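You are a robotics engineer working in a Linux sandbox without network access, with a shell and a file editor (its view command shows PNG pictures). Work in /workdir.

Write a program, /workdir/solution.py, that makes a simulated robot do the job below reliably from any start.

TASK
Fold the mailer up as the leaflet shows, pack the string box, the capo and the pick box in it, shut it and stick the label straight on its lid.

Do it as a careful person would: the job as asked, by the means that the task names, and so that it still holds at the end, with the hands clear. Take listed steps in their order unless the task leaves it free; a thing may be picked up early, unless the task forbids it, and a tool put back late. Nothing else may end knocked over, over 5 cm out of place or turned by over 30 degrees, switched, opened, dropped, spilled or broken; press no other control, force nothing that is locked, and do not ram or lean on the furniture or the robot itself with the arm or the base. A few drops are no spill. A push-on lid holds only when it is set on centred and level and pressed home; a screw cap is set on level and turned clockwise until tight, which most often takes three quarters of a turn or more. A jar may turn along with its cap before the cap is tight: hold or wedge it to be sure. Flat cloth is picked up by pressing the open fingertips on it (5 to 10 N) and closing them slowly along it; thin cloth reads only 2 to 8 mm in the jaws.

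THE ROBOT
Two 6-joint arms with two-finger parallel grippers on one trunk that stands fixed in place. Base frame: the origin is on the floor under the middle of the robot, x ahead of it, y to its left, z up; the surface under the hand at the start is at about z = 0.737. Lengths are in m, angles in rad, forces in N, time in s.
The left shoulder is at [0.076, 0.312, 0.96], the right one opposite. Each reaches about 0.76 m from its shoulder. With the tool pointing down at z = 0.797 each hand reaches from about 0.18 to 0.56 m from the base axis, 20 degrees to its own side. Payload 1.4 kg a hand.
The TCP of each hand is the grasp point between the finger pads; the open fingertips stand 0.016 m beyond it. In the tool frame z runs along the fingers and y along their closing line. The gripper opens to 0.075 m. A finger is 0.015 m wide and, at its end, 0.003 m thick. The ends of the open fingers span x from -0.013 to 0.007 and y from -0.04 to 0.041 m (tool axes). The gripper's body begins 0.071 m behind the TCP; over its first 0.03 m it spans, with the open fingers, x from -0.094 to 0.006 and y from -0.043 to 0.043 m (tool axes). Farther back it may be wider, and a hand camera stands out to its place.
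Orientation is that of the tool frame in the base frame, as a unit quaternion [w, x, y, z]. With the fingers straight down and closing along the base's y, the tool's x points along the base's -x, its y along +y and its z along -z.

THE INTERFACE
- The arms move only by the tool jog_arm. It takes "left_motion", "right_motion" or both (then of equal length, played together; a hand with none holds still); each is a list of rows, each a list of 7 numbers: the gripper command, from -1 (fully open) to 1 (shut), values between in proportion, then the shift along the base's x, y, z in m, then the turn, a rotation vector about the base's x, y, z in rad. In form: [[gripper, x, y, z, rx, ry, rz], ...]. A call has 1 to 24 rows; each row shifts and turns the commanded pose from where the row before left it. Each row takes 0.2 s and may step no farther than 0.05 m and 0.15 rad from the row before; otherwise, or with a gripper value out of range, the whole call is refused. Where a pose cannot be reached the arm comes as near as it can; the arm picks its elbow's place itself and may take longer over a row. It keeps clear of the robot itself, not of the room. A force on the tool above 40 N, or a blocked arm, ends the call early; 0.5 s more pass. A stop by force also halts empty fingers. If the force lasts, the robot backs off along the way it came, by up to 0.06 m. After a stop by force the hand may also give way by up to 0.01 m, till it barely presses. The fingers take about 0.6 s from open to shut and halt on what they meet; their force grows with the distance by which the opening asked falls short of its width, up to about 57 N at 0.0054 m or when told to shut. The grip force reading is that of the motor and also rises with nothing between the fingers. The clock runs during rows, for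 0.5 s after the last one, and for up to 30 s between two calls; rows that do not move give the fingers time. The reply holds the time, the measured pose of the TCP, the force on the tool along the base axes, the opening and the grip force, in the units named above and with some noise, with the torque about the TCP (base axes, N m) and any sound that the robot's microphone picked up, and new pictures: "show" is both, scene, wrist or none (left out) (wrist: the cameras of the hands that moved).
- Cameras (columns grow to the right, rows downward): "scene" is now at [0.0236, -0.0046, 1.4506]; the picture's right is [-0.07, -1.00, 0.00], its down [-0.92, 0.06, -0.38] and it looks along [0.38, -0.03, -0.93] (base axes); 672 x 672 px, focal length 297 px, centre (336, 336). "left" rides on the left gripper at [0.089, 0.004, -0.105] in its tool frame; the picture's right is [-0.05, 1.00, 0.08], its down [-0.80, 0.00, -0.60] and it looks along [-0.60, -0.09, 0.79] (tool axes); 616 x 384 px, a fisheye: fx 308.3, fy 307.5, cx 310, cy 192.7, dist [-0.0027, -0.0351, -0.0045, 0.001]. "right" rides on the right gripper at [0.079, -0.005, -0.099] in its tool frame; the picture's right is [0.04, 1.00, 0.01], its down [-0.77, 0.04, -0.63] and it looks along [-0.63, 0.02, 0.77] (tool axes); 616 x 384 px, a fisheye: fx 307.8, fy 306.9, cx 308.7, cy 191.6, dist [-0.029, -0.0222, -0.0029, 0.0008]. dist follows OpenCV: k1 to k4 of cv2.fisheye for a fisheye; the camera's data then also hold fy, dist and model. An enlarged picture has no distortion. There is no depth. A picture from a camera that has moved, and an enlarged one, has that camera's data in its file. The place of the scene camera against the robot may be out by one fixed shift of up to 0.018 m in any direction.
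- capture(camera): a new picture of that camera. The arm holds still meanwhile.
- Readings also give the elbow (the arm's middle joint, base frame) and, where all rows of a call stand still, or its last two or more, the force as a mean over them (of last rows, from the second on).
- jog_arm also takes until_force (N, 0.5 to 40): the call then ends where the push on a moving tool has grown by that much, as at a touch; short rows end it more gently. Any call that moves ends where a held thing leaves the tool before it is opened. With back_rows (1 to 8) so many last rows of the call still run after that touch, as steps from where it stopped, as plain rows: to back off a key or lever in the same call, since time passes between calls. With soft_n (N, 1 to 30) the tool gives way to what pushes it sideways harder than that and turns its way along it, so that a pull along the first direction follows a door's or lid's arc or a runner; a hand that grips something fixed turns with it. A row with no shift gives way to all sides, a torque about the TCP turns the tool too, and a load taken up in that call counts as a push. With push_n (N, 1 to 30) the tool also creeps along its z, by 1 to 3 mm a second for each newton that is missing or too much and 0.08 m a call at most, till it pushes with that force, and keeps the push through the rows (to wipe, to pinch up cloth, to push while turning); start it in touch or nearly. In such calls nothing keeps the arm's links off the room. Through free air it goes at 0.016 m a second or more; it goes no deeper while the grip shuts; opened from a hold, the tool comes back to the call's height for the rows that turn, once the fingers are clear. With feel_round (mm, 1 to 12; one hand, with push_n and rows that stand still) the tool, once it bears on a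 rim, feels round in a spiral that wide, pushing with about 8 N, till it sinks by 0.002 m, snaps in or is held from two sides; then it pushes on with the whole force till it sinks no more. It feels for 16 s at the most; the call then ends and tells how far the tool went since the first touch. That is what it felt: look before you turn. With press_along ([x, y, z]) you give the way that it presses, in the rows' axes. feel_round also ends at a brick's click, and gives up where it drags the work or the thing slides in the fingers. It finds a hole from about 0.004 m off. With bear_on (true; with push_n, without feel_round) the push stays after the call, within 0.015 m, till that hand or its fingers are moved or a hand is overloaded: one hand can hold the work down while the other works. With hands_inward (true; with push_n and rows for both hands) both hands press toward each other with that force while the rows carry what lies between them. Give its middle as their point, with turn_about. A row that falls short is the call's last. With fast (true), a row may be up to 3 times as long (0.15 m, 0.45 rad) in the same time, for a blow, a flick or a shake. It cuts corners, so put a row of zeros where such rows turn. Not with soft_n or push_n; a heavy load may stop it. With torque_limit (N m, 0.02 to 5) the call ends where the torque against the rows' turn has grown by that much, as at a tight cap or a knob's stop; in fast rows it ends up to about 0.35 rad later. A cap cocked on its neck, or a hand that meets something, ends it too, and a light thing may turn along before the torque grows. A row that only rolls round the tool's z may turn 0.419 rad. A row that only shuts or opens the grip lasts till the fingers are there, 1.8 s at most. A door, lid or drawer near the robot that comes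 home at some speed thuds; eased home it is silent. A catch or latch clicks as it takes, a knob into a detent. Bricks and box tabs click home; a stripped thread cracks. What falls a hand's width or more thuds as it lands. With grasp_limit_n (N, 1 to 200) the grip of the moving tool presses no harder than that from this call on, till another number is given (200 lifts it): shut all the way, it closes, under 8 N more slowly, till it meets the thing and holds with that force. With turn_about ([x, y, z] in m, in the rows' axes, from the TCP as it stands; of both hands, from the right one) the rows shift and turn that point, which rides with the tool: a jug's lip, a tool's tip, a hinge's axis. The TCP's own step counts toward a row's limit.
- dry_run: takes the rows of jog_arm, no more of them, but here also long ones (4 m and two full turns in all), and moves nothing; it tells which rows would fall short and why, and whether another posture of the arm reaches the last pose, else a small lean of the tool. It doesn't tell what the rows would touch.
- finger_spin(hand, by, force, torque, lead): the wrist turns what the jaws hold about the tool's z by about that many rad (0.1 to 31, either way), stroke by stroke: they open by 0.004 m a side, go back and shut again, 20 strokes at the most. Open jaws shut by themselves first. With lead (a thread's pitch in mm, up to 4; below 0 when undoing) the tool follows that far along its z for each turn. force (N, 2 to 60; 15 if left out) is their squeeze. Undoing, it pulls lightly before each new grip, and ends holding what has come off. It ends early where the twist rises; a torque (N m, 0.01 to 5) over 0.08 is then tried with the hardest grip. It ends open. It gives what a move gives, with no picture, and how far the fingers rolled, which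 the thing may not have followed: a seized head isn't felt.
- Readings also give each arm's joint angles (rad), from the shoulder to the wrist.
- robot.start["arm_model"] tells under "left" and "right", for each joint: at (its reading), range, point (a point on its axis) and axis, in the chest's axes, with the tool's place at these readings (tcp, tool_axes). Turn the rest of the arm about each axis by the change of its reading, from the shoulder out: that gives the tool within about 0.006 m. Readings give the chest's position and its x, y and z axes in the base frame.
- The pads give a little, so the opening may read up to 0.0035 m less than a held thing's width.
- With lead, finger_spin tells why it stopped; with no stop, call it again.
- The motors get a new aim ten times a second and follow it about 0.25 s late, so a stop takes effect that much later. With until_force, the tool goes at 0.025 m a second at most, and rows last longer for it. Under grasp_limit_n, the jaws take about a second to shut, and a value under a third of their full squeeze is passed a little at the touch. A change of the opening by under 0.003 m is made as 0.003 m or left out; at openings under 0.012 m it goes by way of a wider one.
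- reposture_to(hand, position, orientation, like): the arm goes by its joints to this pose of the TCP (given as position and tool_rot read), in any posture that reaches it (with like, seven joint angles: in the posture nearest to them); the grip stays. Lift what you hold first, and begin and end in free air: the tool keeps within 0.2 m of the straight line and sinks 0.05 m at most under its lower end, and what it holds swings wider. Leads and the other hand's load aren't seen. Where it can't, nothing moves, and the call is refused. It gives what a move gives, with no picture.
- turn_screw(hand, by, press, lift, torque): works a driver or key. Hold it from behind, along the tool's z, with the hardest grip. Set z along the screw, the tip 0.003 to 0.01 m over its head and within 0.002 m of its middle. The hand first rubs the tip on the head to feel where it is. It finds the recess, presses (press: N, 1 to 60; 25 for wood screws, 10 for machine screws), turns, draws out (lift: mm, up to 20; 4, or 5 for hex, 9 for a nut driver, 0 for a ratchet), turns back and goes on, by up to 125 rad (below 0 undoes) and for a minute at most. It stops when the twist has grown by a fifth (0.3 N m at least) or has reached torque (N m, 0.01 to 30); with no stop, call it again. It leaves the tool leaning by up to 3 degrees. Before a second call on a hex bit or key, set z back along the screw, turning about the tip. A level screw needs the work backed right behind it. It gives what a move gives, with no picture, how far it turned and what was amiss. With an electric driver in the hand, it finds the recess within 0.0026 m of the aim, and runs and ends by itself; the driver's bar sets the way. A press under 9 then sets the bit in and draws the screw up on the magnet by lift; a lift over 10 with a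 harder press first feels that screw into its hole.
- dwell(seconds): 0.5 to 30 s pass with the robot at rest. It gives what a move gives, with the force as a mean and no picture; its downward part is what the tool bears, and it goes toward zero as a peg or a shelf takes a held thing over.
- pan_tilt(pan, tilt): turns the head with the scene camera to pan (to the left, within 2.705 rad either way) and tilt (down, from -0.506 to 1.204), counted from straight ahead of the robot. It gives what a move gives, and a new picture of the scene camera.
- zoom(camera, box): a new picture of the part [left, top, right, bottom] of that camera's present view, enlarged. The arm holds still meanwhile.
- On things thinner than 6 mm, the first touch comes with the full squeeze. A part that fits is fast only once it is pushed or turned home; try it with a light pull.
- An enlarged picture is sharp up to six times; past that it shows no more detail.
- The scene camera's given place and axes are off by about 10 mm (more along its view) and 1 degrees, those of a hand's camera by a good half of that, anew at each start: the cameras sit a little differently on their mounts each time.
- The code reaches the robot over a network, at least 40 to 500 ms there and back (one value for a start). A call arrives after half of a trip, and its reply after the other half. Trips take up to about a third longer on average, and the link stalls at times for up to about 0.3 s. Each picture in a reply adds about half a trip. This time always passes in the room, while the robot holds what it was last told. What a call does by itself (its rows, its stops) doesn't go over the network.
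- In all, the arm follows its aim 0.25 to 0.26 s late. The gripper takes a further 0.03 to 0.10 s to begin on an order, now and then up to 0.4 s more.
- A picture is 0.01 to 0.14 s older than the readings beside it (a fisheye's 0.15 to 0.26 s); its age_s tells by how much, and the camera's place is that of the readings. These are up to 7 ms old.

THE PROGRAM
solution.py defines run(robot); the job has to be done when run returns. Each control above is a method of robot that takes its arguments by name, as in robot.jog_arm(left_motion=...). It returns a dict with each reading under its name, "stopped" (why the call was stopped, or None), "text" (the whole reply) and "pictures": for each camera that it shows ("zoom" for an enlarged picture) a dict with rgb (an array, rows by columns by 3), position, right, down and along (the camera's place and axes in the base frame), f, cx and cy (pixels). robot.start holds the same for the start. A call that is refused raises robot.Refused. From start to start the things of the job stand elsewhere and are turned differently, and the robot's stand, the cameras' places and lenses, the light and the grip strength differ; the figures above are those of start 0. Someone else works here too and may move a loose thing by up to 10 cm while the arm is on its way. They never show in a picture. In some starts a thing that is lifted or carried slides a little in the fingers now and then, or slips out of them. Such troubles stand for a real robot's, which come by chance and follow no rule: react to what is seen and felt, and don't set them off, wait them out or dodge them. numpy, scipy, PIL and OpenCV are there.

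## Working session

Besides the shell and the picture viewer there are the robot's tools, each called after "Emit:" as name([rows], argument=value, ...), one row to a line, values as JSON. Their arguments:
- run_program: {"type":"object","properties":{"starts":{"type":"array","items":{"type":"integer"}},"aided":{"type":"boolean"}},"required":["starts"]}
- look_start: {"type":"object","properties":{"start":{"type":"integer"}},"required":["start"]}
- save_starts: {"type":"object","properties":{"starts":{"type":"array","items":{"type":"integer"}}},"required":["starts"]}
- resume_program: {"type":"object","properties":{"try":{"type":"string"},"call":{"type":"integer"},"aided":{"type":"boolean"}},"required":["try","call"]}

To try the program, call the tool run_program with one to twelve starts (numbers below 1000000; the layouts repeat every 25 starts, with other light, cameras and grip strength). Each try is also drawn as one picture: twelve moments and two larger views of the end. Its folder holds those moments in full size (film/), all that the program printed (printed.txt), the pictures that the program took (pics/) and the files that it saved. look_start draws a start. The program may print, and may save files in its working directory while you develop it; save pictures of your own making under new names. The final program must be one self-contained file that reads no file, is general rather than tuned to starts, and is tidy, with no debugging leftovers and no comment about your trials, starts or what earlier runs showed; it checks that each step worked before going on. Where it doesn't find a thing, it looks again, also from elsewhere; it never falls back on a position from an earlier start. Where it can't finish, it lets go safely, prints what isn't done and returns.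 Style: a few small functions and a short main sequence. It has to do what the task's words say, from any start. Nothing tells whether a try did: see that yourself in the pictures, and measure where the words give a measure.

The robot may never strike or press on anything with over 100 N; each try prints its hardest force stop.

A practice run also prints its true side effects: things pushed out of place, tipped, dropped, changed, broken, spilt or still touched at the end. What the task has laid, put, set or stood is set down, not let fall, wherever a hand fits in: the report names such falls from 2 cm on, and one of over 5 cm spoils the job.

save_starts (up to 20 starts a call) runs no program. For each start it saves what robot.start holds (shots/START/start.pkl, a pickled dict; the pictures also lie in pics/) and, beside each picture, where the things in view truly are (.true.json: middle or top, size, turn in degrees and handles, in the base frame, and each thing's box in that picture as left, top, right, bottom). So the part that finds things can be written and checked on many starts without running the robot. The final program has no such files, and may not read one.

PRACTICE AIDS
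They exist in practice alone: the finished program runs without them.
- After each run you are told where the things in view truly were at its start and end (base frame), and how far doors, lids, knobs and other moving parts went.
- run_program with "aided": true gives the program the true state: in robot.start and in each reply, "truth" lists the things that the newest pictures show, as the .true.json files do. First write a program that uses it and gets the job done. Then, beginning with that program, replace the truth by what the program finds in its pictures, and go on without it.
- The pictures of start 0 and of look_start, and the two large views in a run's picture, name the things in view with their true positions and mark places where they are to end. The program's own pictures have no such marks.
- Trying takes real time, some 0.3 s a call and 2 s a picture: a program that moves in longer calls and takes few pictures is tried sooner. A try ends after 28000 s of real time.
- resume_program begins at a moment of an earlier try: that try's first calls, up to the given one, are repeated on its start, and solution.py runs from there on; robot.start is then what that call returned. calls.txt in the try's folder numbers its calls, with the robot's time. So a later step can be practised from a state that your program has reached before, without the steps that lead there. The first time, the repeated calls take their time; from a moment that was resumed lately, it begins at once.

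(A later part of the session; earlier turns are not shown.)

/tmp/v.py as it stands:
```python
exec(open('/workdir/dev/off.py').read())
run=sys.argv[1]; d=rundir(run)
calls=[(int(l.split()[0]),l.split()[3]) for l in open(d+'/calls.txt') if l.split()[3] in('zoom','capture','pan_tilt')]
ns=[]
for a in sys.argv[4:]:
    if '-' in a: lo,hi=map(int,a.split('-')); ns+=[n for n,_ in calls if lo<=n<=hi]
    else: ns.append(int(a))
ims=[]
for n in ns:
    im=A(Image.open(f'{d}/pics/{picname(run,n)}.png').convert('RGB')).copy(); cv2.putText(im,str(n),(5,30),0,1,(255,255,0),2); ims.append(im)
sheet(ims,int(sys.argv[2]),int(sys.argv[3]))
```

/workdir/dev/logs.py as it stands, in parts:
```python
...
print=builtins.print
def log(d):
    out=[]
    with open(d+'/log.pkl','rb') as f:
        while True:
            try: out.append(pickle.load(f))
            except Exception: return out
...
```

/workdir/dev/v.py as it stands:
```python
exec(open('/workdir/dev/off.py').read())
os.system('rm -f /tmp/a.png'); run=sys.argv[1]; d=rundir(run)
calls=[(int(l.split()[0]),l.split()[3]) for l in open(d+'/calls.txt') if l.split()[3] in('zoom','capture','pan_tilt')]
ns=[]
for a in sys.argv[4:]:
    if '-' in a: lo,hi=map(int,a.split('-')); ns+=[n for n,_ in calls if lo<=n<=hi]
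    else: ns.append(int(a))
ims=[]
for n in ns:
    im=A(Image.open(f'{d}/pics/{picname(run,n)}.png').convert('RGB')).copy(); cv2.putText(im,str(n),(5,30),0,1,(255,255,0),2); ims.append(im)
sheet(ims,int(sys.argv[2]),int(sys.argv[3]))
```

```bash
cd /workdir && ./tr 130_start136 470 | tail -50; cat src/j_pack.py src/f_find.py
```

```text
475 ! ['heard: click, click']
478 done F29/26 bearR=90 fearR=90 innerL=90 innerR=97 outerR=90 topL=90 topR=82
482 look (0.412 -0.068 -98) bearR=90~82 fearR=90~83
487 - packing 0
487 pick string box l off 0 gap 68 [-335 -15 11] t35@-7 c@-7
499 ! stopped in row 11 (left hand): the held thing left the tool; the commanded pose is now the ['heard: thud']
504 packing: the fingers are empty
506 done F2/2 
535 END FAILED packing the string box, the capo and the pick box: Trouble('the string box is not to be seen') t=1008 real 1800 cpu 200 MB 312
# ---------------------------------------------------------------- packing

SLOT = {"string box": 52, "capo": -2, "pick box": -54}      # where each thing goes, along u (mm)


def pick_options(thing):
    """Ways to take a thing by its sides; off its middle or with a narrow opening they need less room."""
    middle, axes, half = thing
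    for quarter, lean, side, along, spare in product(range(4), (-30, -15, 0, 15, 25, 35), (0, -7, 7, -14, 14), (0, -0.45, 0.45), (26, 12)):
        width, base = 2 * half[1 - quarter % 2], axes @ rot(UP * quarter * np.pi / 2)
        grip = Pose(middle + base @ [along * half[quarter % 2], 0, 0.007 - half[2]], rot(base[:, 0] * rad(side)) @ base @ rot([0, -rad(lean), 0]) @ DOWN)
        ready = grip.moved(gap=min(width + spare / 1000, OPEN))
        if width < 0.063:
            yield (lean / 25) ** 2 + (side / 5) ** 2 + 3 * (quarter % 2) + 15 * abs(along) + (26 - spare) / 3, Way(
                near=[ready.moved(UP * h) for h in (0.075, 0.022)], take=[ready, grip], lift=[grip.moved(UP * h) for h in (0.025, 0.085)])


def place_options(rig, thing, grip, u):
    """Ways to set a thing that is held in this grip down in the mailer, its length from front to back, with room in front for the tuck flap."""
    across, level = np.arctan2(*(rig.way(0, 1) @ thing.axes)[1::-1]), unit(grip.R[:, 1] * LEVEL)
    width, upright = 2 * thing.half @ np.abs(level @ thing.axes), rot(np.cross(grip.R[:, 1], level)) @ grip.R
    for v, turn in product((8, 2, -4, -12), (rot(UP * across), rot(UP * (across + np.pi)))):
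        place = Pose(rig.at(u, v, CARD + 7 + abs(u) / 25) + turn @ (grip.p - thing.middle) * LEVEL, rot(rig.way(0, -1) * u / 440) @ turn @ upright)
        yield (8 - v) / 10 + short(57 + v - thing.half[0] * 1000, 21, 2.5), Way(
            near=[place.moved(UP * h) for h in (0.08, 0.026)], lower=[place], leave=[place.moved(UP * h, gap=width + 0.007) for h in (0, 0.07)])


def packing_plans(rig, name):
    """Costs, hands and ways to take a thing so that it can be set down in the mailer, where that is now or after a move."""
    things, card, plans = rig.obstacles, rig.world.card(), []
    rig.obstacles, picks = {k: things[k] for k in things if k not in (name, "tray")}, list(pick_options(things[name]))
    for hand in HANDS:
        costs, (R, t) = rig.rate(hand, picks, card)[0], motion(rig.world.place(), FOR_SIDES - [0, 0.08 * SIDE[hand], 0])
        for k in np.argsort(costs)[:min(150, np.isfinite(costs).sum())]:
            places = list(place_options(rig, things[name], picks[k][1].take[1], SLOT[name]))
            elsewhere = rig.rate(hand, [(dislike + 15, way.carried(R, t)) for dislike, way in places], card @ R.T + t)[0].min()
            plans.append((costs[k] + min(rig.rate(hand, places, card)[0].min(), elsewhere, 200), hand, picks[k][1]))
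    rig.obstacles = things
    return plans


def check_grip(rig, hand):
    if rig.gap(hand) < 0.015:
        raise Trouble("the fingers are empty")


def pick_up(rig, name, hand, way):
    """Take a thing, if the hand's camera sees it where it was; gives the way that the hand took."""
    thing = rig.obstacles[name]
    rig.travel({hand: way[0]})
    seen = find_item(name, rig.view(hand), thing.middle * LEVEL + rig.at(0, 0) * UP, 0.08)
    make_sure(rig, is_near(seen, thing), thing.middle)
    way = way.carried(np.eye(3), ((seen or thing).middle - thing.middle) * LEVEL)
    rig.move({hand: way.near})
    rig.settle(hand)
    rig.move({hand: way.take[:1]}, step=0.012)
    if rig.miss(hand)[2] < -0.01:
        raise Trouble("a finger comes down on something")
    rig.move({hand: way.take[1:]}, wait=6, grasp_limit_n=10)
    rig.move({hand: way.lift}, step=0.02)
    check_grip(rig, hand)
    return way


def put_one_in(rig):
    """Pack the next thing, or a later one if that is much easier to take."""
    plans = [(cost + 6 * k, name, hand, way) for k, name in enumerate(SLOT) if name in rig.obstacles for cost, hand, way in packing_plans(rig, name)]
    if not plans:
        raise Trouble("no hand reaches what is left")
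    _, name, hand, pick = min(plans, key=lambda plan: plan[0])
    thing = rig.obstacles[name]
    place = make_room(rig, lambda: {hand: (list(place_options(rig, thing, pick.take[1], SLOT[name])), rig.world.card())}, FOR_SIDES)[hand]
    pick = pick_up(rig, name, hand, pick)
    try:
        rig.travel({hand: place[0]}, thing.half[0])
        check_mailer(rig)
    except Trouble:
        rig.travel({hand: pick[-1]}, thing.half[0])
        rig.move({hand: pick[::-1]}, step=0.012)
        raise
    rig.move({hand: place.near}, step=0.02)
    rig.settle(hand)
    check_grip(rig, hand)
    rig.move({hand: place.lower}, step=0.01)
    rig.move({hand: place.leave}, step=0.015)
    rig.obstacles[name] = thing._replace(middle=place.lower[0].p)


def shows_in_slot(rig, name, view):
    """Whether a thing's colour stands out at its place in the mailer."""
    slot = A([rig.at(SLOT[name] + u, v, 22) for u, v in product(range(-24, 25, 2), repeat=2)])
    low, high = np.percentile(sample(tint(name, view), view.project(slot)), (7, 93))
    return high > max(0.03, low + 0.28)


def pack(rig):
    things = rig.obstacles

    def all_are_in(_):
        look(rig)
        view = rig.close_view(rig.at(0, 0), 0.15)
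        for name in [name for name in SLOT if name in things]:
            if shows_in_slot(rig, name, view):
                del things[name]
            else:
                things[name] = locate(rig, name, things[name].middle)
        return not things.keys() & SLOT
    all_are_in(0)
    persist(rig, "packing", lambda _: put_one_in(rig), all_are_in, 10)
    rig.world.packed = True
# ---------------------------------------------------------------- finding things

TABLE = 0.74        # the table's height, to within 0.015 m
LABEL_HEIGHT = 0.0744
# The things to pack: size, and weights of log red, green and blue whose least sum marks the colour.
ITEMS = {"string box": ((0.086, 0.043, 0.020), [(1, -1, 0), (0.6, 0, -0.6)]),
         "pick box": ((0.055, 0.038, 0.020), [(-1, 1, 0), (0, 1, -1)]),
         "capo": ((0.070, 0.040, 0.022), [(-1, 0, 1), (0, -1, 1)])}
NAME_FIELD = A([0.885, 0.455])      # the share of their length and width that the white field on top takes up


def rectangle(length, width, n=8):
    """Points along a rectangle's sides and their outward normals."""
    s = (np.arange(n) + 0.5) / n - 0.5
    rows = A([(length * (a / 2 + b * t), width * (b / 2 + a * t), 0, a, b, 0) for a, b in ((1, 0), (0, 1), (-1, 0), (0, -1)) for t in s])
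    return rows[:, :3], rows[:, 3:]


def search_outline(view, image, outline, near, within, yaws, step=0.005):
    """Score, place and yaw where a level outline, within (x, y) of a point, best matches steps down in an image."""
    grid = np.stack(np.meshgrid(np.arange(-0.1, 1.2, step), np.arange(-0.9, 1.1, step), near[2:], indexing="ij"), -1)[:, :, 0]
    uv = view.project(grid)
    slope = np.stack(np.gradient(cv2.GaussianBlur(sample(image, uv), (0, 0), 1.2)), -1) * view.sees(uv)[..., None]
    slope = (slope / (np.linalg.norm(slope, axis=-1, keepdims=True) + 0.03)).astype(np.float32)
    allowed = (np.abs(grid - near)[..., :2] < within).all(-1)
    n, found = int(np.linalg.norm(outline[0], axis=1).max() / step) + 1, []
    for yaw in yaws:
        points, normals = (a @ rot(UP * yaw).T[:, :2] for a in outline)
        kernel = np.zeros((2 * n + 1, 2 * n + 1, 2), np.float32)
        np.add.at(kernel, tuple((np.round(points / step).astype(int) + n).T), -normals / len(points))
        score = sum(cv2.filter2D(slope[..., k], -1, kernel[..., k]) for k in (0, 1)) * allowed
        found.append((score.max(), grid.reshape(-1, 3)[score.argmax()], yaw))
    return max(found, key=lambda f: f[0])


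def find_rectangles(view, image, size, centre, far):
    """The level rectangles of about this size, around centre and at its height, that are bright in an image; the plainest first."""
    step = max(far / 400, size[1] / 100)
    grid = centre + np.stack(np.meshgrid(*[np.arange(-far, far, step)] * 2, 0), -1)[:, :, 0]
    uv, found = view.project(grid), []
    plan = np.where(view.sees(uv), sample(image, uv), image.min())
    for level in np.arange(np.percentile(image, 20), plan.max(), 0.03):
        for outline in cv2.findContours((plan > level).astype(np.uint8), cv2.RETR_LIST, cv2.CHAIN_APPROX_SIMPLE)[0]:
            if not 0.7 < -cv2.contourArea(outline, True) * step ** 2 / np.prod(size) < 1.5:
                continue
            corner = outline.min((0, 1)) - 1
            solid = cv2.fillPoly(np.zeros(np.ptp(outline, (0, 1))[::-1] + 3, np.uint8), [outline - corner], 1)
            solid = np.argwhere(cv2.morphologyEx(solid, cv2.MORPH_OPEN, disc(size[1] / 4 / step)).T) + corner
            (x, y), (a, b), yaw = cv2.minAreaRect(solid if len(solid) else corner[None])
            sides = A([max(a, b), min(a, b), 0]) * step
            if np.abs(sides[:2] / size - 1).max() < 0.17 and len(solid) > 0.9 * (a + 0.5) * (b + 0.5):
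                found.append(Block(grid[0, 0] + [x * step, y * step, 0], rot(UP * rad((yaw + 90 * (a >= b)) % 180 - 90)), sides / 2))
    groups = {tuple(k for k, b in enumerate(found) if np.linalg.norm(b.middle - a.middle) < size[1] / 2) for a in found}
    return [found[group[len(group) // 2]] for group in sorted(groups, key=len, reverse=True) if len(group) > 2]


def find_label(view, centre, far):
    """Find a white rectangle of the label's size with a darker ground all round it."""
    white = whiteness(view.rgb)
    for label in find_rectangles(view, white, (0.09, 0.06), centre + UP * LABEL_HEIGHT, far):
        rim, out = (a @ label.axes.T for a in rectangle(*2 * label.half[:2]))
        paper, ground = (sample(white, view.project(label.middle + rim + by * out)) for by in (-0.003, 0.004))
        if np.percentile(paper - ground, 20) > 0.2:
            return label


def tint(name, view):
    return (np.log(view.rgb + 8.0) @ A(ITEMS[name][1]).T).min(2)


def find_item(name, view, centre, far):
    """Find a box by the white field on its top and the colour of its rim."""
    (*size, height), colour, found = ITEMS[name][0], tint(name, view), [(0, None)]
    fields = find_rectangles(view, whiteness(view.rgb), size * NAME_FIELD, centre + UP * (height + 0.004), far)
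    for (middle, axes, half), side in product(fields, (1, -1)):
        half = A([*half[:2] / NAME_FIELD, height / 2])
        middle = middle + axes @ (half * [0, 0.3 * side, -1])
        rim, out = (a @ axes.T for a in rectangle(*2 * half[:2] - 0.004))
        rim += middle - np.outer(np.sign(((view.p - middle - rim) * out).sum(1)), UP * half[2])
        tints = sample(colour, view.project(rim))
        if np.percentile(tints, 75) > 0.2:
            found.append((tints.mean(), Block(middle, axes, half)))
    return max(found, key=lambda f: f[0])[1]


def locate(rig, name, near):
    """Find a thing with the head's camera: first near a place, then all over the table, with the arms here and there."""
    find, table = find_label if name == "label" else partial(find_item, name), rig.at(0, 0) * UP
    spots = sorted(([0.52, y, 0] for y in (0.65, 0.35, 0.05, -0.25, -0.55)), key=lambda spot: abs(spot[1] - near[1]))
    for swing, count in ((0.9, 2), (-0.4, 5), (0.9, 5), (0.3, 5)):
        rig.park(swing)
        for centre in A([near * LEVEL] + spots[:count]) + table:
            found = find(rig.close_view(centre, 0.25), centre, 0.27)
            if found:
                return found
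    raise Trouble(f"the {name} is not to be seen")


def find_border(view, image, length, near, within, yaws):
    """The space beyond the line across the table, near a point, at which an image steps up."""
    line = np.outer(np.linspace(-0.5, 0.5, 41), [0, length, 0])
    _, middle, yaw = search_outline(view, image, (line, 0 * line + [-1, 0, 0]), near, within, yaws)
    return Block(middle + rot(UP * yaw) @ [0.5, 0, 0], rot(UP * yaw), A([0.5, length, 0.3]))


def note_label(rig, label):
    rig.obstacles["label"] = label
    rig.obstacles["feeder"] = Block(label.middle + label.axes @ [0.038, 0, -0.037], label.axes, A([0.06, 0.061, 0.037]))
    free = max(0.24, (label.middle - TRUNK_TOP[0]) @ label.axes[:, 1])
    rig.obstacles["room"] = Block(label.middle - label.axes @ [0, free + 0.5, 0], label.axes, A([1, 0.5, 0.23]))


def survey(rig):
    """Find what stands on the table, and its front edge."""
    things, middle = rig.obstacles, rig.at(0, 0)
    note_label(rig, locate(rig, "label", middle + [0.09, -0.31, 0]))
    near = middle + [0.05, 0.33, 0]
    for name in ITEMS:
        things[name] = locate(rig, name, near)
        near = things[name].middle * LEVEL + middle * UP
    view, row = rig.close_view(near, 0.25), things["pick box"].middle - things["string box"].middle
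    trays = [tray for tray in find_rectangles(view, brownness(view.rgb), (0.28, 0.17), near + UP * 0.005, 0.25) if tray.distance(near) < 0.02]
    tray = trays[0] if trays else Block(near, frame(UP, x=row), A([0.15, 0.095, 0]))
    things["tray"] = tray._replace(half=tray.half + UP * 0.005)
    view, ahead = rig.close_view(middle + [0.1, 0, 0], 0.5), things["label"].axes[:, 0]
    yaws = np.arcsin(ahead[1]) + rad(np.arange(-6, 7, 1.5))
    rig.table = find_border(view, -brownness(view.rgb), 0.8, middle - [0.17, 0, 0], (0.11, 0.01), yaws)
    things["leaflet"] = find_border(view, whiteness(view.rgb), 0.36, rig.table.middle, (0.04, 0.08), yaws)


def note_colours(rig):
    """Note how the card looks to the head's camera, and how the room does without the blank."""
    head = rig.head = rig.view("scene")
    blank = cv2.resize(rig.world.sketch(head)[..., 0], head.rgb.shape[1::-1])
    head.card = np.median(tinge(head.rgb)[blank == 255], axis=0)
    head.room = tinge(cv2.inpaint(head.rgb, cv2.dilate(blank, disc(5)), 5, cv2.INPAINT_TELEA))


def find_blank(rig):
    """Lay the cut pattern on the blank in the head's pictures."""
    world, cut = rig.world, ~EDGE_CREASE & ~EDGE_SLIT & (EDGE_PANEL > 0)
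    outline = EDGE_POINT[cut], np.cross(EDGE_WAY[cut], UP)
    rig.park(0.3)
    for swing in (0.9, 0.9, 0.3):
        view = rig.turn_head(0, 1.15)
        _, middle, yaw = search_outline(view, brownness(view.rgb), outline, A([0.47, 0, TABLE]), (0.28, 0.45), rad(np.arange(-270, 90, 3)))
        world.reset(world.BOX, [*middle, 0, 0, yaw], [0.03, 0.03, 0.012, 0, 0, 0.06])
        rig.obstacles.setdefault("room", Block(A([0, min(middle[1], 0) - 0.97, TABLE]), np.eye(3), A([1, 0.5, 0.3])))
        rig.park(swing)
        if world.see(rig.close_view(rig.at(0, 60), 0.29), WIDE):
            return
    raise Trouble("the flat mailer is not to be seen")


def calibrate(rig, hand):
    """Show the blank to a hand's camera from many sides, to learn where that hand truly is."""
    world, arm, poses = rig.world, rig.arms[hand], []
    for (u, v), (tilt, R) in product(((-50, 0), (50, 0), (0, 60), (0, 130)), LEANS):
        sight = R @ [-0.089, 0, 0.121]
        if tilt < 50 and sight[2] < -0.09:
            poses.append(Pose(rig.at(u, v) + sight * 0.09 / sight[2], R, OPEN))
    cost, balls = rig.rate(hand, [(0, [pose]) for pose in poses], world.card())
    poses = [pose for pose, c, room in zip(poses, cost, rig.room(balls) - RADII) if c < 0.5 and room.min() > 0.05]
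    joints = A([arm.inverse(pose.p, pose.R) for pose in poses]) * [1.5, 1, 1, 1, 1.5, 0.7]
    visited, views = [np.linalg.norm(joints - joints.mean(0), axis=1).argmin()], []
    while len(views) < 8 and len(visited) < 14:
        with suppress(Trouble):
            rig.travel({hand: poses[visited[-1]], OTHER[hand]: rig.parked(OTHER[hand])})
            view = rig.view(hand)
            if world.see(view, WIDE, world.search_turn(view)):
                views.append(view)
        apart = np.linalg.norm(joints[:, None] - joints[visited], axis=2)
        visited.append((apart.min(1) - 0.25 * apart[:, -1]).argmax())
    return len(views) > 5 and world.see_fingertips(views)


def get_bearings(rig):
    """Find everything and learn the errors of the arms and cameras, over again if the blank does not stay where it was."""
    for _ in range(3):
        rig.world = World(rig.arms)
        find_blank(rig)
        survey(rig)
        if all(calibrate(rig, hand) for hand in HANDS):
            rig.park()
            if rig.world.see(rig.close_view(rig.at(0, 60), 0.29)):
                rig.world.reset(slice(None), rig.world.x, 0)
                rig.world.fix(lid=0, tuck=0, wingL=0, wingR=0)
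                note_colours(rig)
                return survey(rig)
    raise Trouble("the cameras do not agree on where the blank lies")


def look(rig, *searches):
    """Find the mailer again with the head's camera. Each search holds, for some creases, the angles to choose from."""
    world, start = rig.world, rig.world.x.copy()
    for least, far, swing in ((0.53, 120, 1.2), (0.5, 280, 1.2), (0.45, 280, 0.6), (0.33, 0, 0)):
        if world.find(rig.close_view(rig.at(0, 50, 30), 0.275), *searches, least=least):
            return
        world.x = start.copy()
        if far > 200:
            world.release("lid")
        if far:
            rig.park(swing)
            view = rig.close_view(rig.at(0, 50, 30), 0.25 + far / 1000)
            walls = [{name: range(0, 101, 3)} for name in ("front", "back", "lid") if name not in world.locked and far > 200]
            world.find(view, *walls, *searches, slides=list(world.likely_slides(view, far)))
    raise Trouble("the mailer is not to be made out")
```

```bash
cd /workdir && python3 dev/lg.py 130_start136 486 512 l | cut -c1-170; grep -n "zoom\|capture\|pan_tilt" runs/130_start136/calls.txt | tail -25 | awk '{print $1,$4}' | tr '\n' ' '
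```

```text
486      box[-1 2 1 -1 t0] 
488 travel  l[-334 -16 87] e[-1 1 -1] F[0 0 0] g69  
491 pick_up  l[-339 -15 34] e[-1 -1 -1] F[1 0 0] g69  
492 settle  l[-339 -14 34] e[-1 -1 -1] F[0 -1 0] g69  
493 settle  l[-340 -17 31] e[0 2 2] F[0 0 0] g69  
494 settle  l[-340 -18 31] e[0 3 2] F[0 -1 0] g69  
495 settle  l[-340 -14 35] e[0 -2 -2] F[0 -1 -1] g69  
496 pick_up  l[-340 -12 14] e[0 -3 -3] F[0 0 1] g69  
497 pick_up  l[-341 -15 13] e[1 -1 -2] F[0 0 1] g42  
498 pick_up  l[-342 -15 94] e[2 -1 2] F[0 -1 -1] g42  
499 travel  l[-169 -55 254] e[221 63 -162] F[-1 -1 -1] g29  stopped in row 11 (left hand): the held thing left
500 travel  l[-148 -53 261] e[2 0 0] F[0 -1 -1] g11  
501 travel  l[49 7 92] e[3 1 0] F[-2 -1 -1] g0  
503 put_one_in  l[51 9 41] e[1 -1 -3] F[-2 -1 0] g0  
504 settle  l[52 8 39] e[0 0 -1] F[-1 0 0] g0  
505 draw_back  l[46 -25 95] e[0 -1 2] F[1 0 0] g15  
506 draw_back  l[46 -25 95] e[0 -2 3] F[0 0 -1] g15  
507 travel  l[-516 -286 212] e[0 0 0] F[2 0 0] g75  
490:490 capture 502:502 zoom 510:510 zoom 511:511 zoom 512:512 zoom 513:513 zoom 514:514 zoom 516:516 zoom 517:517 zoom 518:518 zoom 519:519 zoom 520:520 zoom 521:521 zoom 523:523 zoom 524:524 zoom 525:525 zoom 526:526 zoom 527:527 zoom 528:528 zoom 530:530 zoom 531:531 zoom 532:532 zoom 533:533 zoom 534:534 zoom 535:535 zoom 
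```

```bash
cd /workdir && python3 dev/v.py 130_start136 2 700 511 512 513 514 2>&1 | tail -3
```

```text
(no output)
```

View /tmp/a.png

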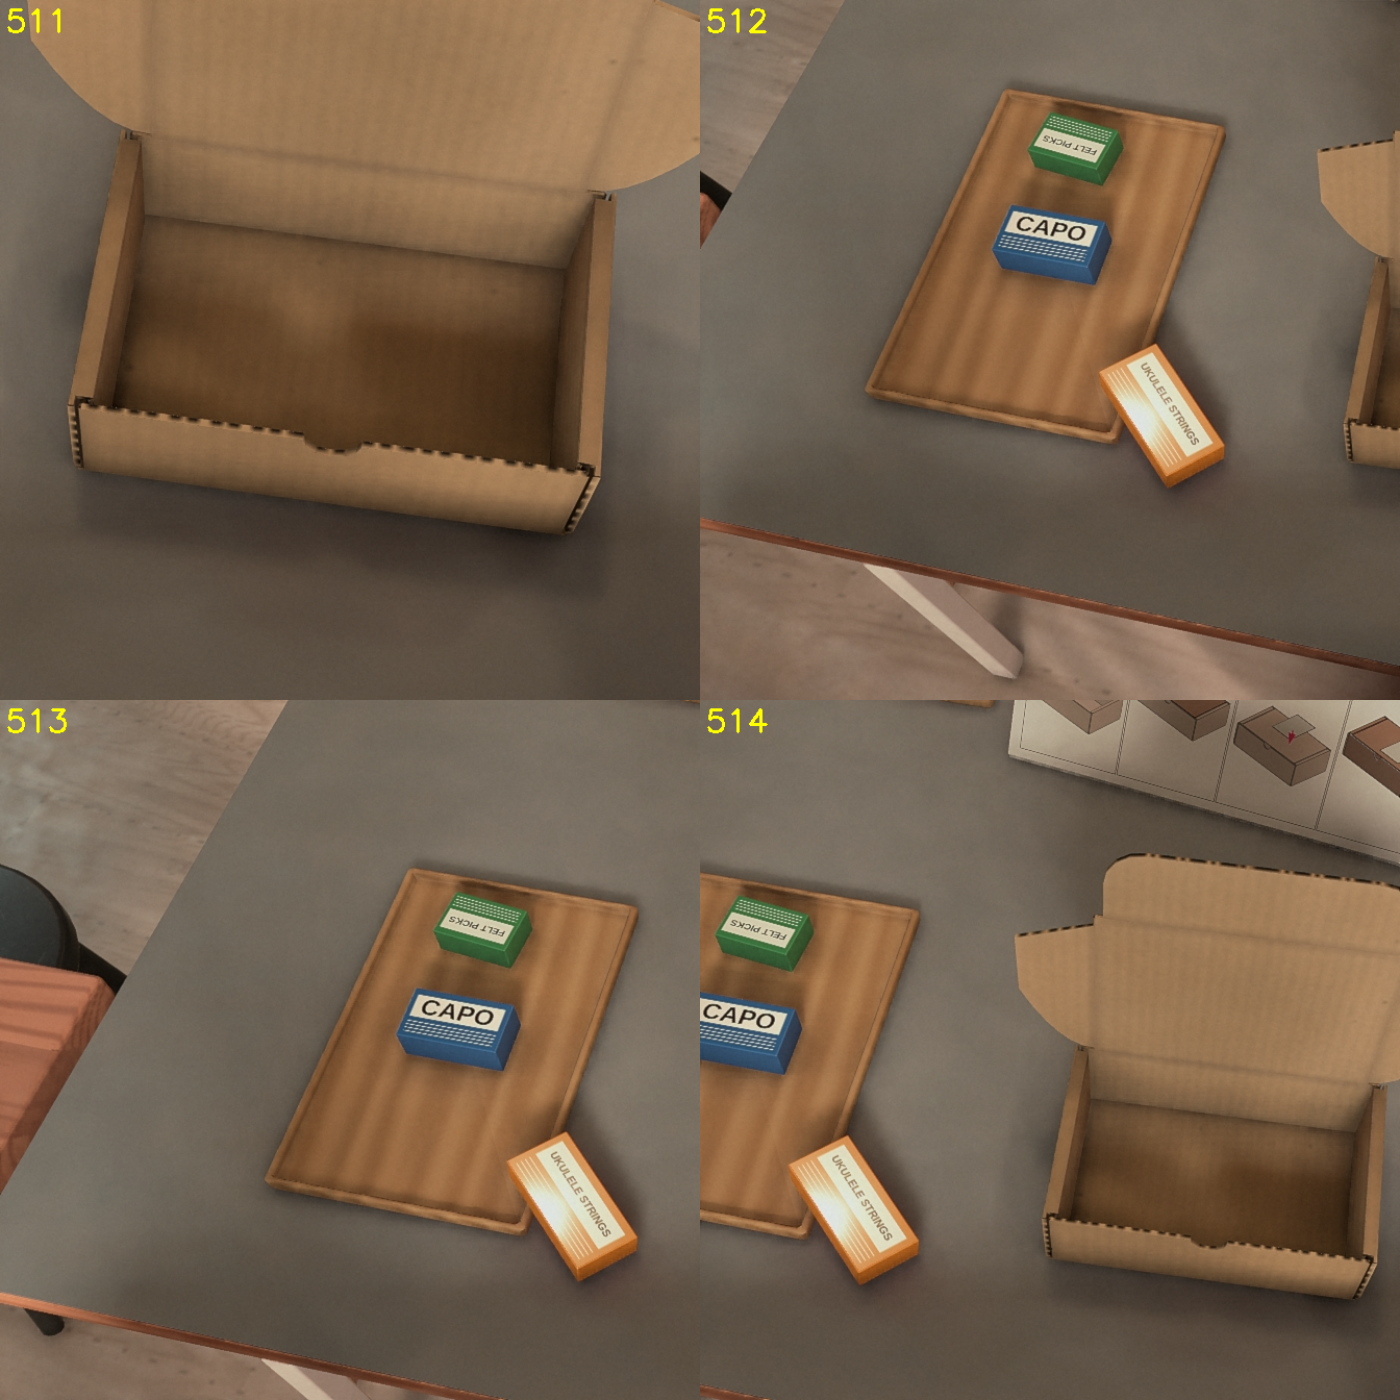

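```bash
cd /workdir && cat > /tmp/q.py <<'E'
exec(open('/workdir/dev/logs.py').read())
import os
np.set_printoptions(precision=3,suppress=True,linewidth=200)
tot=0
for d in sorted(glob.glob('runs/1[0-9][0-9]_start*')):
    if not os.path.exists(d+'/printed.txt'): continue
    s=open(d+'/printed.txt').read()
    if 'pick string' not in s and 'pick capo' not in s: continue
    tot+=1
    L=log(d)
    for i,r in enumerate(L):
        if 'left the tool' in (r['now'].get('stopped') or '') and r['control']=='jog_arm' and any(b.startswith(('put_one_in','pick_up')) for b in r['by']):
            h='left' if 'left hand' in r['now']['stopped'] else 'right'
            out=''
            for r2 in L[i+1:i+16]:
                T=r2['now'].get('truth') or []; T=T['things'] if isinstance(T,dict) else T
                if r2['control']=='zoom': out=[{k:v for k,v in t.items() if k not in('box','picture','boxes','in_picture')} for t in T if t['name'].split()[0] in('string','capo','pick')] or out
            print(d,r['n'],r['by'],r['pose'][h][0]); 
            for o in out: print('    ',str(o)[:200])
print(tot)
E
python3 /tmp/q.py 2>&1 | cut -c1-220 | tail -70
```

```text
0
```

```bash
cd /workdir && ls runs | tail -60 | tr '\n' ' '; ls runs/130_start136 | grep -v "mark_\|ov_" | head; cat tr | head -20; df -h . | tail -1
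```

```text
120_start67 120_start69 120_start71 120_start72 120_start73 120_start8 121_start54 121_start60 121_start61 121_start67 121_start69 121_start71 121_start72 121_start77 121_start84 121_start89 121_start90 121_start99 122_start99 123_start99 124_start100 124_start101 124_start102 124_start103 124_start105 124_start106 124_start107 124_start109 124_start112 124_start113 124_start117 124_start122 125_start100 126_start104 126_start108 126_start110 126_start111 126_start114 126_start115 126_start116 126_start118 126_start119 126_start120 126_start121 126_start123 127_start110 128_start111 129_start111 130_start126 130_start127 130_start129 130_start130 130_start133 130_start136 130_start140 130_start141 130_start142 130_start144 130_start147 130_start149 calls.txt
data.pkl
film
film.png
log.pkl
pics
printed.txt
solution.py
trace.txt
#!/bin/sh
# tr RUN [from [to]]
grep -v 'look ([^)]*) err \[ *-\?[012] *-\?[012] *-\?[01]\] *$\| why \| see \| best \|locate\| plan [0-9] ' runs/$1/trace.txt | awk -v a=${2:-0} -v b=${3:-99999} '$1>=a && $1<=b' | sed 's/err \[ *-\?[012] *-\?[012] *-\?[01]\]//; s/  */ /g; s/crowd.*//; s/ t=[0-9]*$//; s/\(peak\|prised\|done F[0-9/]*\) ([^)]*)/\1/; s/folding the //; s/raising the //; s/: the force on the tool passed.*//' | cut -c1-170
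/dev/vda        252G   13G   69G  16% /
```

```bash
cd /workdir && sed -i 's/printed.txt/trace.txt/g' /tmp/q.py && python3 /tmp/q.py 2>&1 | cut -c1-200 | tail -60
```

```text
runs/120_start66 552 ['put_one_in:1932', 'travel:942'] [0.449 0.279 0.945]
     {'name': 'string box', 'centre': [0.442, 0.012, 0.764], 'size': [0.088, 0.043, 0.021], 'yaw': 179.0, 'tilt': 0, 'foot_top_z': [0.753, 0.774]}
     {'name': 'capo', 'centre': [0.467, 0.337, 0.77], 'size': [0.069, 0.039, 0.022], 'yaw': -100.0, 'tilt': 6, 'foot_top_z': [0.755, 0.785]}
     {'name': 'pick box', 'centre': [0.56, 0.431, 0.765], 'size': [0.056, 0.039, 0.02], 'yaw': -104.0, 'tilt': 0, 'foot_top_z': [0.755, 0.775]}
runs/120_start73 603 ['put_one_in:1932', 'travel:942'] [0.417 0.162 0.901]
     {'name': 'string box', 'centre': [0.422, 0.184, 0.75], 'size': [0.081, 0.04, 0.018], 'yaw': -96.0, 'tilt': 0, 'foot_top_z': [0.741, 0.76]}
     {'name': 'capo', 'centre': [0.519, 0.175, 0.753], 'size': [0.075, 0.043, 0.023], 'yaw': -101.0, 'tilt': 0, 'foot_top_z': [0.741, 0.764]}
     {'name': 'pick box', 'centre': [0.593, 0.142, 0.751], 'size': [0.054, 0.037, 0.02], 'yaw': 8.0, 'tilt': 0, 'foot_top_z': [0.741, 0.761]}
runs/121_start61 503 ['put_one_in:1958', 'travel:963'] [0.565 0.122 1.037]
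     {'name': 'string box', 'centre': [0.399, -0.12, 0.75], 'size': [0.087, 0.043, 0.021], 'yaw': 169.0, 'tilt': 0, 'foot_top_z': [0.74, 0.761]}
     {'name': 'capo', 'centre': [0.417, -0.07, 0.751], 'size': [0.07, 0.04, 0.023], 'yaw': 170.0, 'tilt': 0, 'foot_top_z': [0.74, 0.763]}
     {'name': 'pick box', 'centre': [0.632, 0.177, 0.756], 'size': [0.055, 0.038, 0.02], 'yaw': 53.0, 'tilt': 10, 'foot_top_z': [0.742, 0.77]}
runs/121_start90 510 ['put_one_in:1958', 'travel:963'] [0.468 0.36  0.855]
     {'name': 'string box', 'centre': [0.407, -0.032, 0.76], 'size': [0.089, 0.044, 0.019], 'yaw': 179.0, 'tilt': 0, 'foot_top_z': [0.751, 0.77]}
     {'name': 'capo', 'centre': [0.47, 0.365, 0.764], 'size': [0.073, 0.042, 0.023], 'yaw': -85.0, 'tilt': 0, 'foot_top_z': [0.753, 0.776]}
     {'name': 'pick box', 'centre': [0.549, 0.385, 0.763], 'size': [0.057, 0.04, 0.02], 'yaw': -111.0, 'tilt': 0, 'foot_top_z': [0.753, 0.773]}
runs/124_start106 521 ['put_one_in:1961', 'travel:966'] [0.433 0.24  1.034]
     {'name': 'string box', 'centre': [0.513, 0.253, 0.757], 'size': [0.085, 0.042, 0.019], 'yaw': -101.0, 'tilt': 0, 'foot_top_z': [0.748, 0.767]}
     {'name': 'capo', 'centre': [0.616, 0.242, 0.759], 'size': [0.067, 0.038, 0.023], 'yaw': -100.0, 'tilt': 0, 'foot_top_z': [0.748, 0.771]}
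     {'name': 'pick box', 'centre': [0.702, 0.229, 0.758], 'size': [0.053, 0.037, 0.021], 'yaw': 150.0, 'tilt': 0, 'foot_top_z': [0.748, 0.769]}
runs/124_start122 655 ['put_one_in:1959', 'pick_up:1946'] [0.531 0.653 0.834]
     {'name': 'string box', 'centre': [0.428, -0.094, 0.755], 'size': [0.083, 0.041, 0.019], 'yaw': 172.0, 'tilt': 0, 'foot_top_z': [0.745, 0.765]}
     {'name': 'capo', 'centre': [0.529, 0.647, 0.759], 'size': [0.074, 0.042, 0.023], 'yaw': -80.0, 'tilt': 0, 'foot_top_z': [0.748, 0.77]}
     {'name': 'pick box', 'centre': [0.506, 0.735, 0.757], 'size': [0.057, 0.039, 0.019], 'yaw': 38.0, 'tilt': 0, 'foot_top_z': [0.748, 0.766]}
runs/124_start122 674 ['put_one_in:1959', 'pick_up:1946'] [0.527 0.651 0.832]
     {'name': 'string box', 'centre': [0.428, -0.094, 0.755], 'size': [0.083, 0.041, 0.019], 'yaw': 172.0, 'tilt': 0, 'foot_top_z': [0.745, 0.765]}
     {'name': 'capo', 'centre': [0.526, 0.643, 0.759], 'size': [0.074, 0.042, 0.023], 'yaw': -80.0, 'tilt': 0, 'foot_top_z': [0.748, 0.77]}
     {'name': 'pick box', 'centre': [0.506, 0.736, 0.757], 'size': [0.057, 0.039, 0.019], 'yaw': 38.0, 'tilt': 0, 'foot_top_z': [0.748, 0.766]}
runs/126_start108 680 ['put_one_in:1982', 'pick_up:1969'] [0.411 0.295 0.834]
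     {'name': 'string box', 'centre': [0.414, -0.02, 0.755], 'size': [0.083, 0.041, 0.02], 'yaw': 0.0, 'tilt': 0, 'foot_top_z': [0.745, 0.765]}
     {'name': 'capo', 'centre': [0.404, 0.301, 0.759], 'size': [0.065, 0.037, 0.023], 'yaw': -82.0, 'tilt': 0, 'foot_top_z': [0.747, 0.77]}
     {'name': 'pick box', 'centre': [0.491, 0.315, 0.757], 'size': [0.054, 0.037, 0.02], 'yaw': 101.0, 'tilt': 0, 'foot_top_z': [0.747, 0.767]}
runs/126_start108 718 ['put_one_in:1984', 'travel:969'] [0.43  0.238 0.897]
     {'name': 'string box', 'centre': [0.414, -0.02, 0.755], 'size': [0.083, 0.041, 0.02], 'yaw': 0.0, 'tilt': 0, 'foot_top_z': [0.745, 0.765]}
     {'name': 'capo', 'centre': [0.419, 0.035, 0.757], 'size': [0.065, 0.037, 0.023], 'yaw': 0.0, 'tilt': 0, 'foot_top_z': [0.745, 0.768]}
     {'name': 'pick box', 'centre': [0.447, 0.277, 0.757], 'size': [0.054, 0.037, 0.02], 'yaw': 125.0, 'tilt': 0, 'foot_top_z': [0.747, 0.767]}
runs/126_start121 516 ['put_one_in:1982', 'pick_up:1969'] [0.568 0.385 0.831]
     {'name': 'string box', 'centre': [0.412, 0.005, 0.751], 'size': [0.089, 0.044, 0.021], 'yaw': 179.0, 'tilt': 0, 'foot_top_z': [0.74, 0.761]}
     {'name': 'capo', 'centre': [0.565, 0.381, 0.753], 'size': [0.069, 0.039, 0.022], 'yaw': -98.0, 'tilt': 0, 'foot_top_z': [0.742, 0.764]}
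     {'name': 'pick box', 'centre': [0.64, 0.364, 0.753], 'size': [0.052, 0.036, 0.021], 'yaw': -59.0, 'tilt': 0, 'foot_top_z': [0.742, 0.764]}
runs/130_start133 712 ['put_one_in:1980', 'travel:960'] [0.362 0.239 0.87 ]
     {'name': 'string box', 'centre': [0.412, -0.015, 0.755], 'size': [0.083, 0.041, 0.02], 'yaw': -1.0, 'tilt': 0, 'foot_top_z': [0.745, 0.765]}
     {'name': 'capo', 'centre': [0.356, 0.277, 0.759], 'size': [0.065, 0.037, 0.023], 'yaw': -77.0, 'tilt': 0, 'foot_top_z': [0.747, 0.77]}
     {'name': 'pick box', 'centre': [0.414, 0.092, 0.755], 'size': [0.054, 0.037, 0.02], 'yaw': 179.0, 'tilt': 0, 'foot_top_z': [0.745, 0.765]}
runs/130_start136 499 ['put_one_in:1980', 'travel:960'] [0.383 0.107 0.992]
     {'name': 'string box', 'centre': [0.393, 0.162, 0.754], 'size': [0.087, 0.043, 0.021], 'yaw': -146.0, 'tilt': 9, 'foot_top_z': [0.737, 0.771]}
     {'name': 'capo', 'centre': [0.529, 0.25, 0.753], 'size': [0.07, 0.04, 0.023], 'yaw': -102.0, 'tilt': 0, 'foot_top_z': [0.742, 0.765]}
     {'name': 'pick box', 'centre': [0.616, 0.244, 0.752], 'size': [0.055, 0.038, 0.02], 'yaw': 71.0, 'tilt': 0, 'foot_top_z': [0.742, 0.761]}
55
```

```bash
cd /workdir && cat /tmp/s4.py; cat dev/off.py | head -40; ls runs/12*/pics runs/130*/pics -d | wc -l
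```

```text
exec(open('/workdir/dev/logs.py').read())
new=find_label
s=open('/workdir/old/src_126/f_find.py').read(); exec(s[s.index('def find_label'):s.index('def tint')]); old=find_label
s=open('/workdir/src/k_lid.py').read(); exec(s[s.index('def is_flush'):s.index('def press_lid')]); _is_flush=is_flush
import collections; C=collections.Counter()
for d in sorted(sum((glob.glob(f'/workdir/runs/{a}_*') for a in sys.argv[1:]),[])):
    if not os.path.exists(d+'/log.pkl'): continue
    run=d[14:]; TT={}; marks=sorted(int(f.split('_')[-1][:-4]) for f in glob.glob(d+'/mark_*')); rig=load(run,marks[1]); LT={}
    for r in log(d):
        t=r['now'].get('truth') or []; t=t['things'] if isinstance(t,dict) else t
        for x in t: TT[x['name']]=x
        LT.update(ang(r))
        by=[b.split(':')[0] for b in r['by']]
        if r['control'] not in('zoom','capture'): continue
        who=[b for b in by if b in('locate','_locate','pick_up','is_on_feeder','is_on','is_flush')]
        if not who or 'look' in by: continue
        who=who[-1]
        rig.now.update(r['now']); rig.world.x=r['x'].copy()
        v=rig.world.aim(picture(rig,run,picname(run,r['n']))); table=rig.at(0,0)*UP
        if who=='is_flush':
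            rig.close_view=lambda *a:v
            import io,contextlib
            with contextlib.redirect_stdout(io.StringIO()): f=_is_flush(rig)
            C[('flush',LT['lid']>88.5,bool(f))]+=1
            if (LT['lid']>88.5)!=f: print(run,r['n'],'flush',f,LT['lid'])
            continue
        if 'locate' in who:
            ray=v.R@[*((A(v.rgb.shape[1::-1])/2-v.centre)/v.f),1]; c=v.p+ray*(table[2]-v.p[2])/ray[2]; jobs=[(n,c,.27) for n in ['label',*ITEMS] if (n=='label')==(c[1]<rig.at(0,0)[1])]
        elif who=='pick_up':
            p=r['pose'][v.name][0]; n=min(ITEMS,key=lambda n:np.linalg.norm((A(TT[n]['centre'])-p)[:2])); jobs=[(n,A(TT[n]['centre'])*LEVEL+table,.08)]
        elif who=='is_on_feeder': jobs=[('label',rig.obstacles['label'].middle*LEVEL+table,.1)]
        else: jobs=[('label',rig.at(0,0,LID_TOP)-UP*LABEL_HEIGHT,.13)]
        for n,c,far in [j for j in jobs if j[0]=='label']:
            out=[]
            for find_label in (old,new):
                f=find_label(v,c,far) if n=='label' else find_item(n,v,c,far)
                out.append('none' if f is None else 'ok' if np.linalg.norm((f.middle-TT[n]['centre'])[:2])<.03 else 'WRONG')
            C[(who,n=='label',*out)]+=1
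            if out[0]!=out[1] or 'WRONG' in out: print(run,r['n'],who,n,out,flush=True)
for k in sorted(C): print(k,C[k])
"""offline: load src + dbg, restore a mark, load a picture as a View"""
import sys,glob,json,pickle,zlib,base64,os
sys.path.insert(0,'/workdir'); sys.path.insert(0,'/workdir/dev')
from PIL import Image
from m import rundir
from mock import Mock
exec(compile(''.join(open(f).read()+'\n' for f in sorted(glob.glob('/workdir/src/*.py')))+open('/workdir/dev/dbg.py').read(),'all','exec'))
def load(run,name):
    global STATE
    d=rundir(run) if run!='mock' else '/tmp/mock'
    STATE=[base64.b64encode(zlib.compress(open(f'{d}/mark_{name}.pkl','rb').read()))]; r=restore(Mock(int(d.split('start')[-1])%25 if run!='mock' else 13)); r.offline=1; return r
def picture(rig,run,pic):
    f=glob.glob(f'{rundir(run)}/pics/{pic}*.png')[0]; d=json.load(open(f[:-3]+'json')); d['rgb']=A(Image.open(f).convert('RGB'))
    n=f[:-4].split('_')[-1]; return View(d,'scene' if n=='zoom' else n,rig.now,rig.arms)
def mockrig(n):
    rig=RIG[0]=Rig(Mock(n)); rig.stage=''; mock_bearings(rig); return rig
def records(run):
    out=[]
    with open(rundir(run)+'/data.pkl','rb') as f:
        while True:
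            try: out.append(dict(pickle.load(f),run=run))
            except EOFError: return out
def stage(rig,r):
    rig.now.update(r['now']); rig.world.x,rig.world.P=r['x'].copy(),r['P'].copy(); rig.n=r['n']; v=rig.world.aim(picture(rig,r['run'],picname(r['run'],r['n'])))
    if v.name=='scene' and not os.environ.get('NOBD'):
        h=head_of(rig,r['run']); v.card=h.card; v.room=cv2.remap(h.room,((np.stack(np.meshgrid(*map(np.arange,v.rgb.shape[1::-1])),-1)-v.centre)/v.f*h.f+h.centre).astype(np.float32),None,cv2.INTER_LINEAR)
    return v
HEADS={}
def head_of(rig,run):
    if run in HEADS: return HEADS[run]
    d=rundir(run); m=sorted(int(f.split('_')[-1][:-4]) for f in glob.glob(d+'/mark_*'))[1]; keep=RIG[0],dict(TRUTH); r=load(run,m); RIG[0]=keep[0]; TRUTH.update(keep[1])
    calls=[l.split() for l in open(d+'/calls.txt')][:m]
    ref=picname(run,[int(c[0]) for c in calls if c[3]=='capture'][-1])
    if 'scene' in ref: h=picture(r,run,ref)
    else:
        h=picture(r,run,picname(run,[int(c[0]) for c in calls if c[3]=='pan_tilt'][-1])); w=picture(r,run,picname(run,m))
        uv=(np.stack(np.meshgrid(*map(np.arange,h.rgb.shape[1::-1])),-1)-h.centre)/h.f*w.f+w.centre; ins=w.sees(uv,0)
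        h.rgb=np.where(ins[...,None],cv2.remap(w.rgb,uv.astype(np.float32),None,cv2.INTER_LINEAR),h.rgb)
    r.view=lambda n:h; h.blank=cv2.resize(r.world.sketch(h)[..., 0], h.rgb.shape[1::-1]); note_colours(r)
    HEADS.clear(); HEADS[run]=r.head; return r.head
64
```

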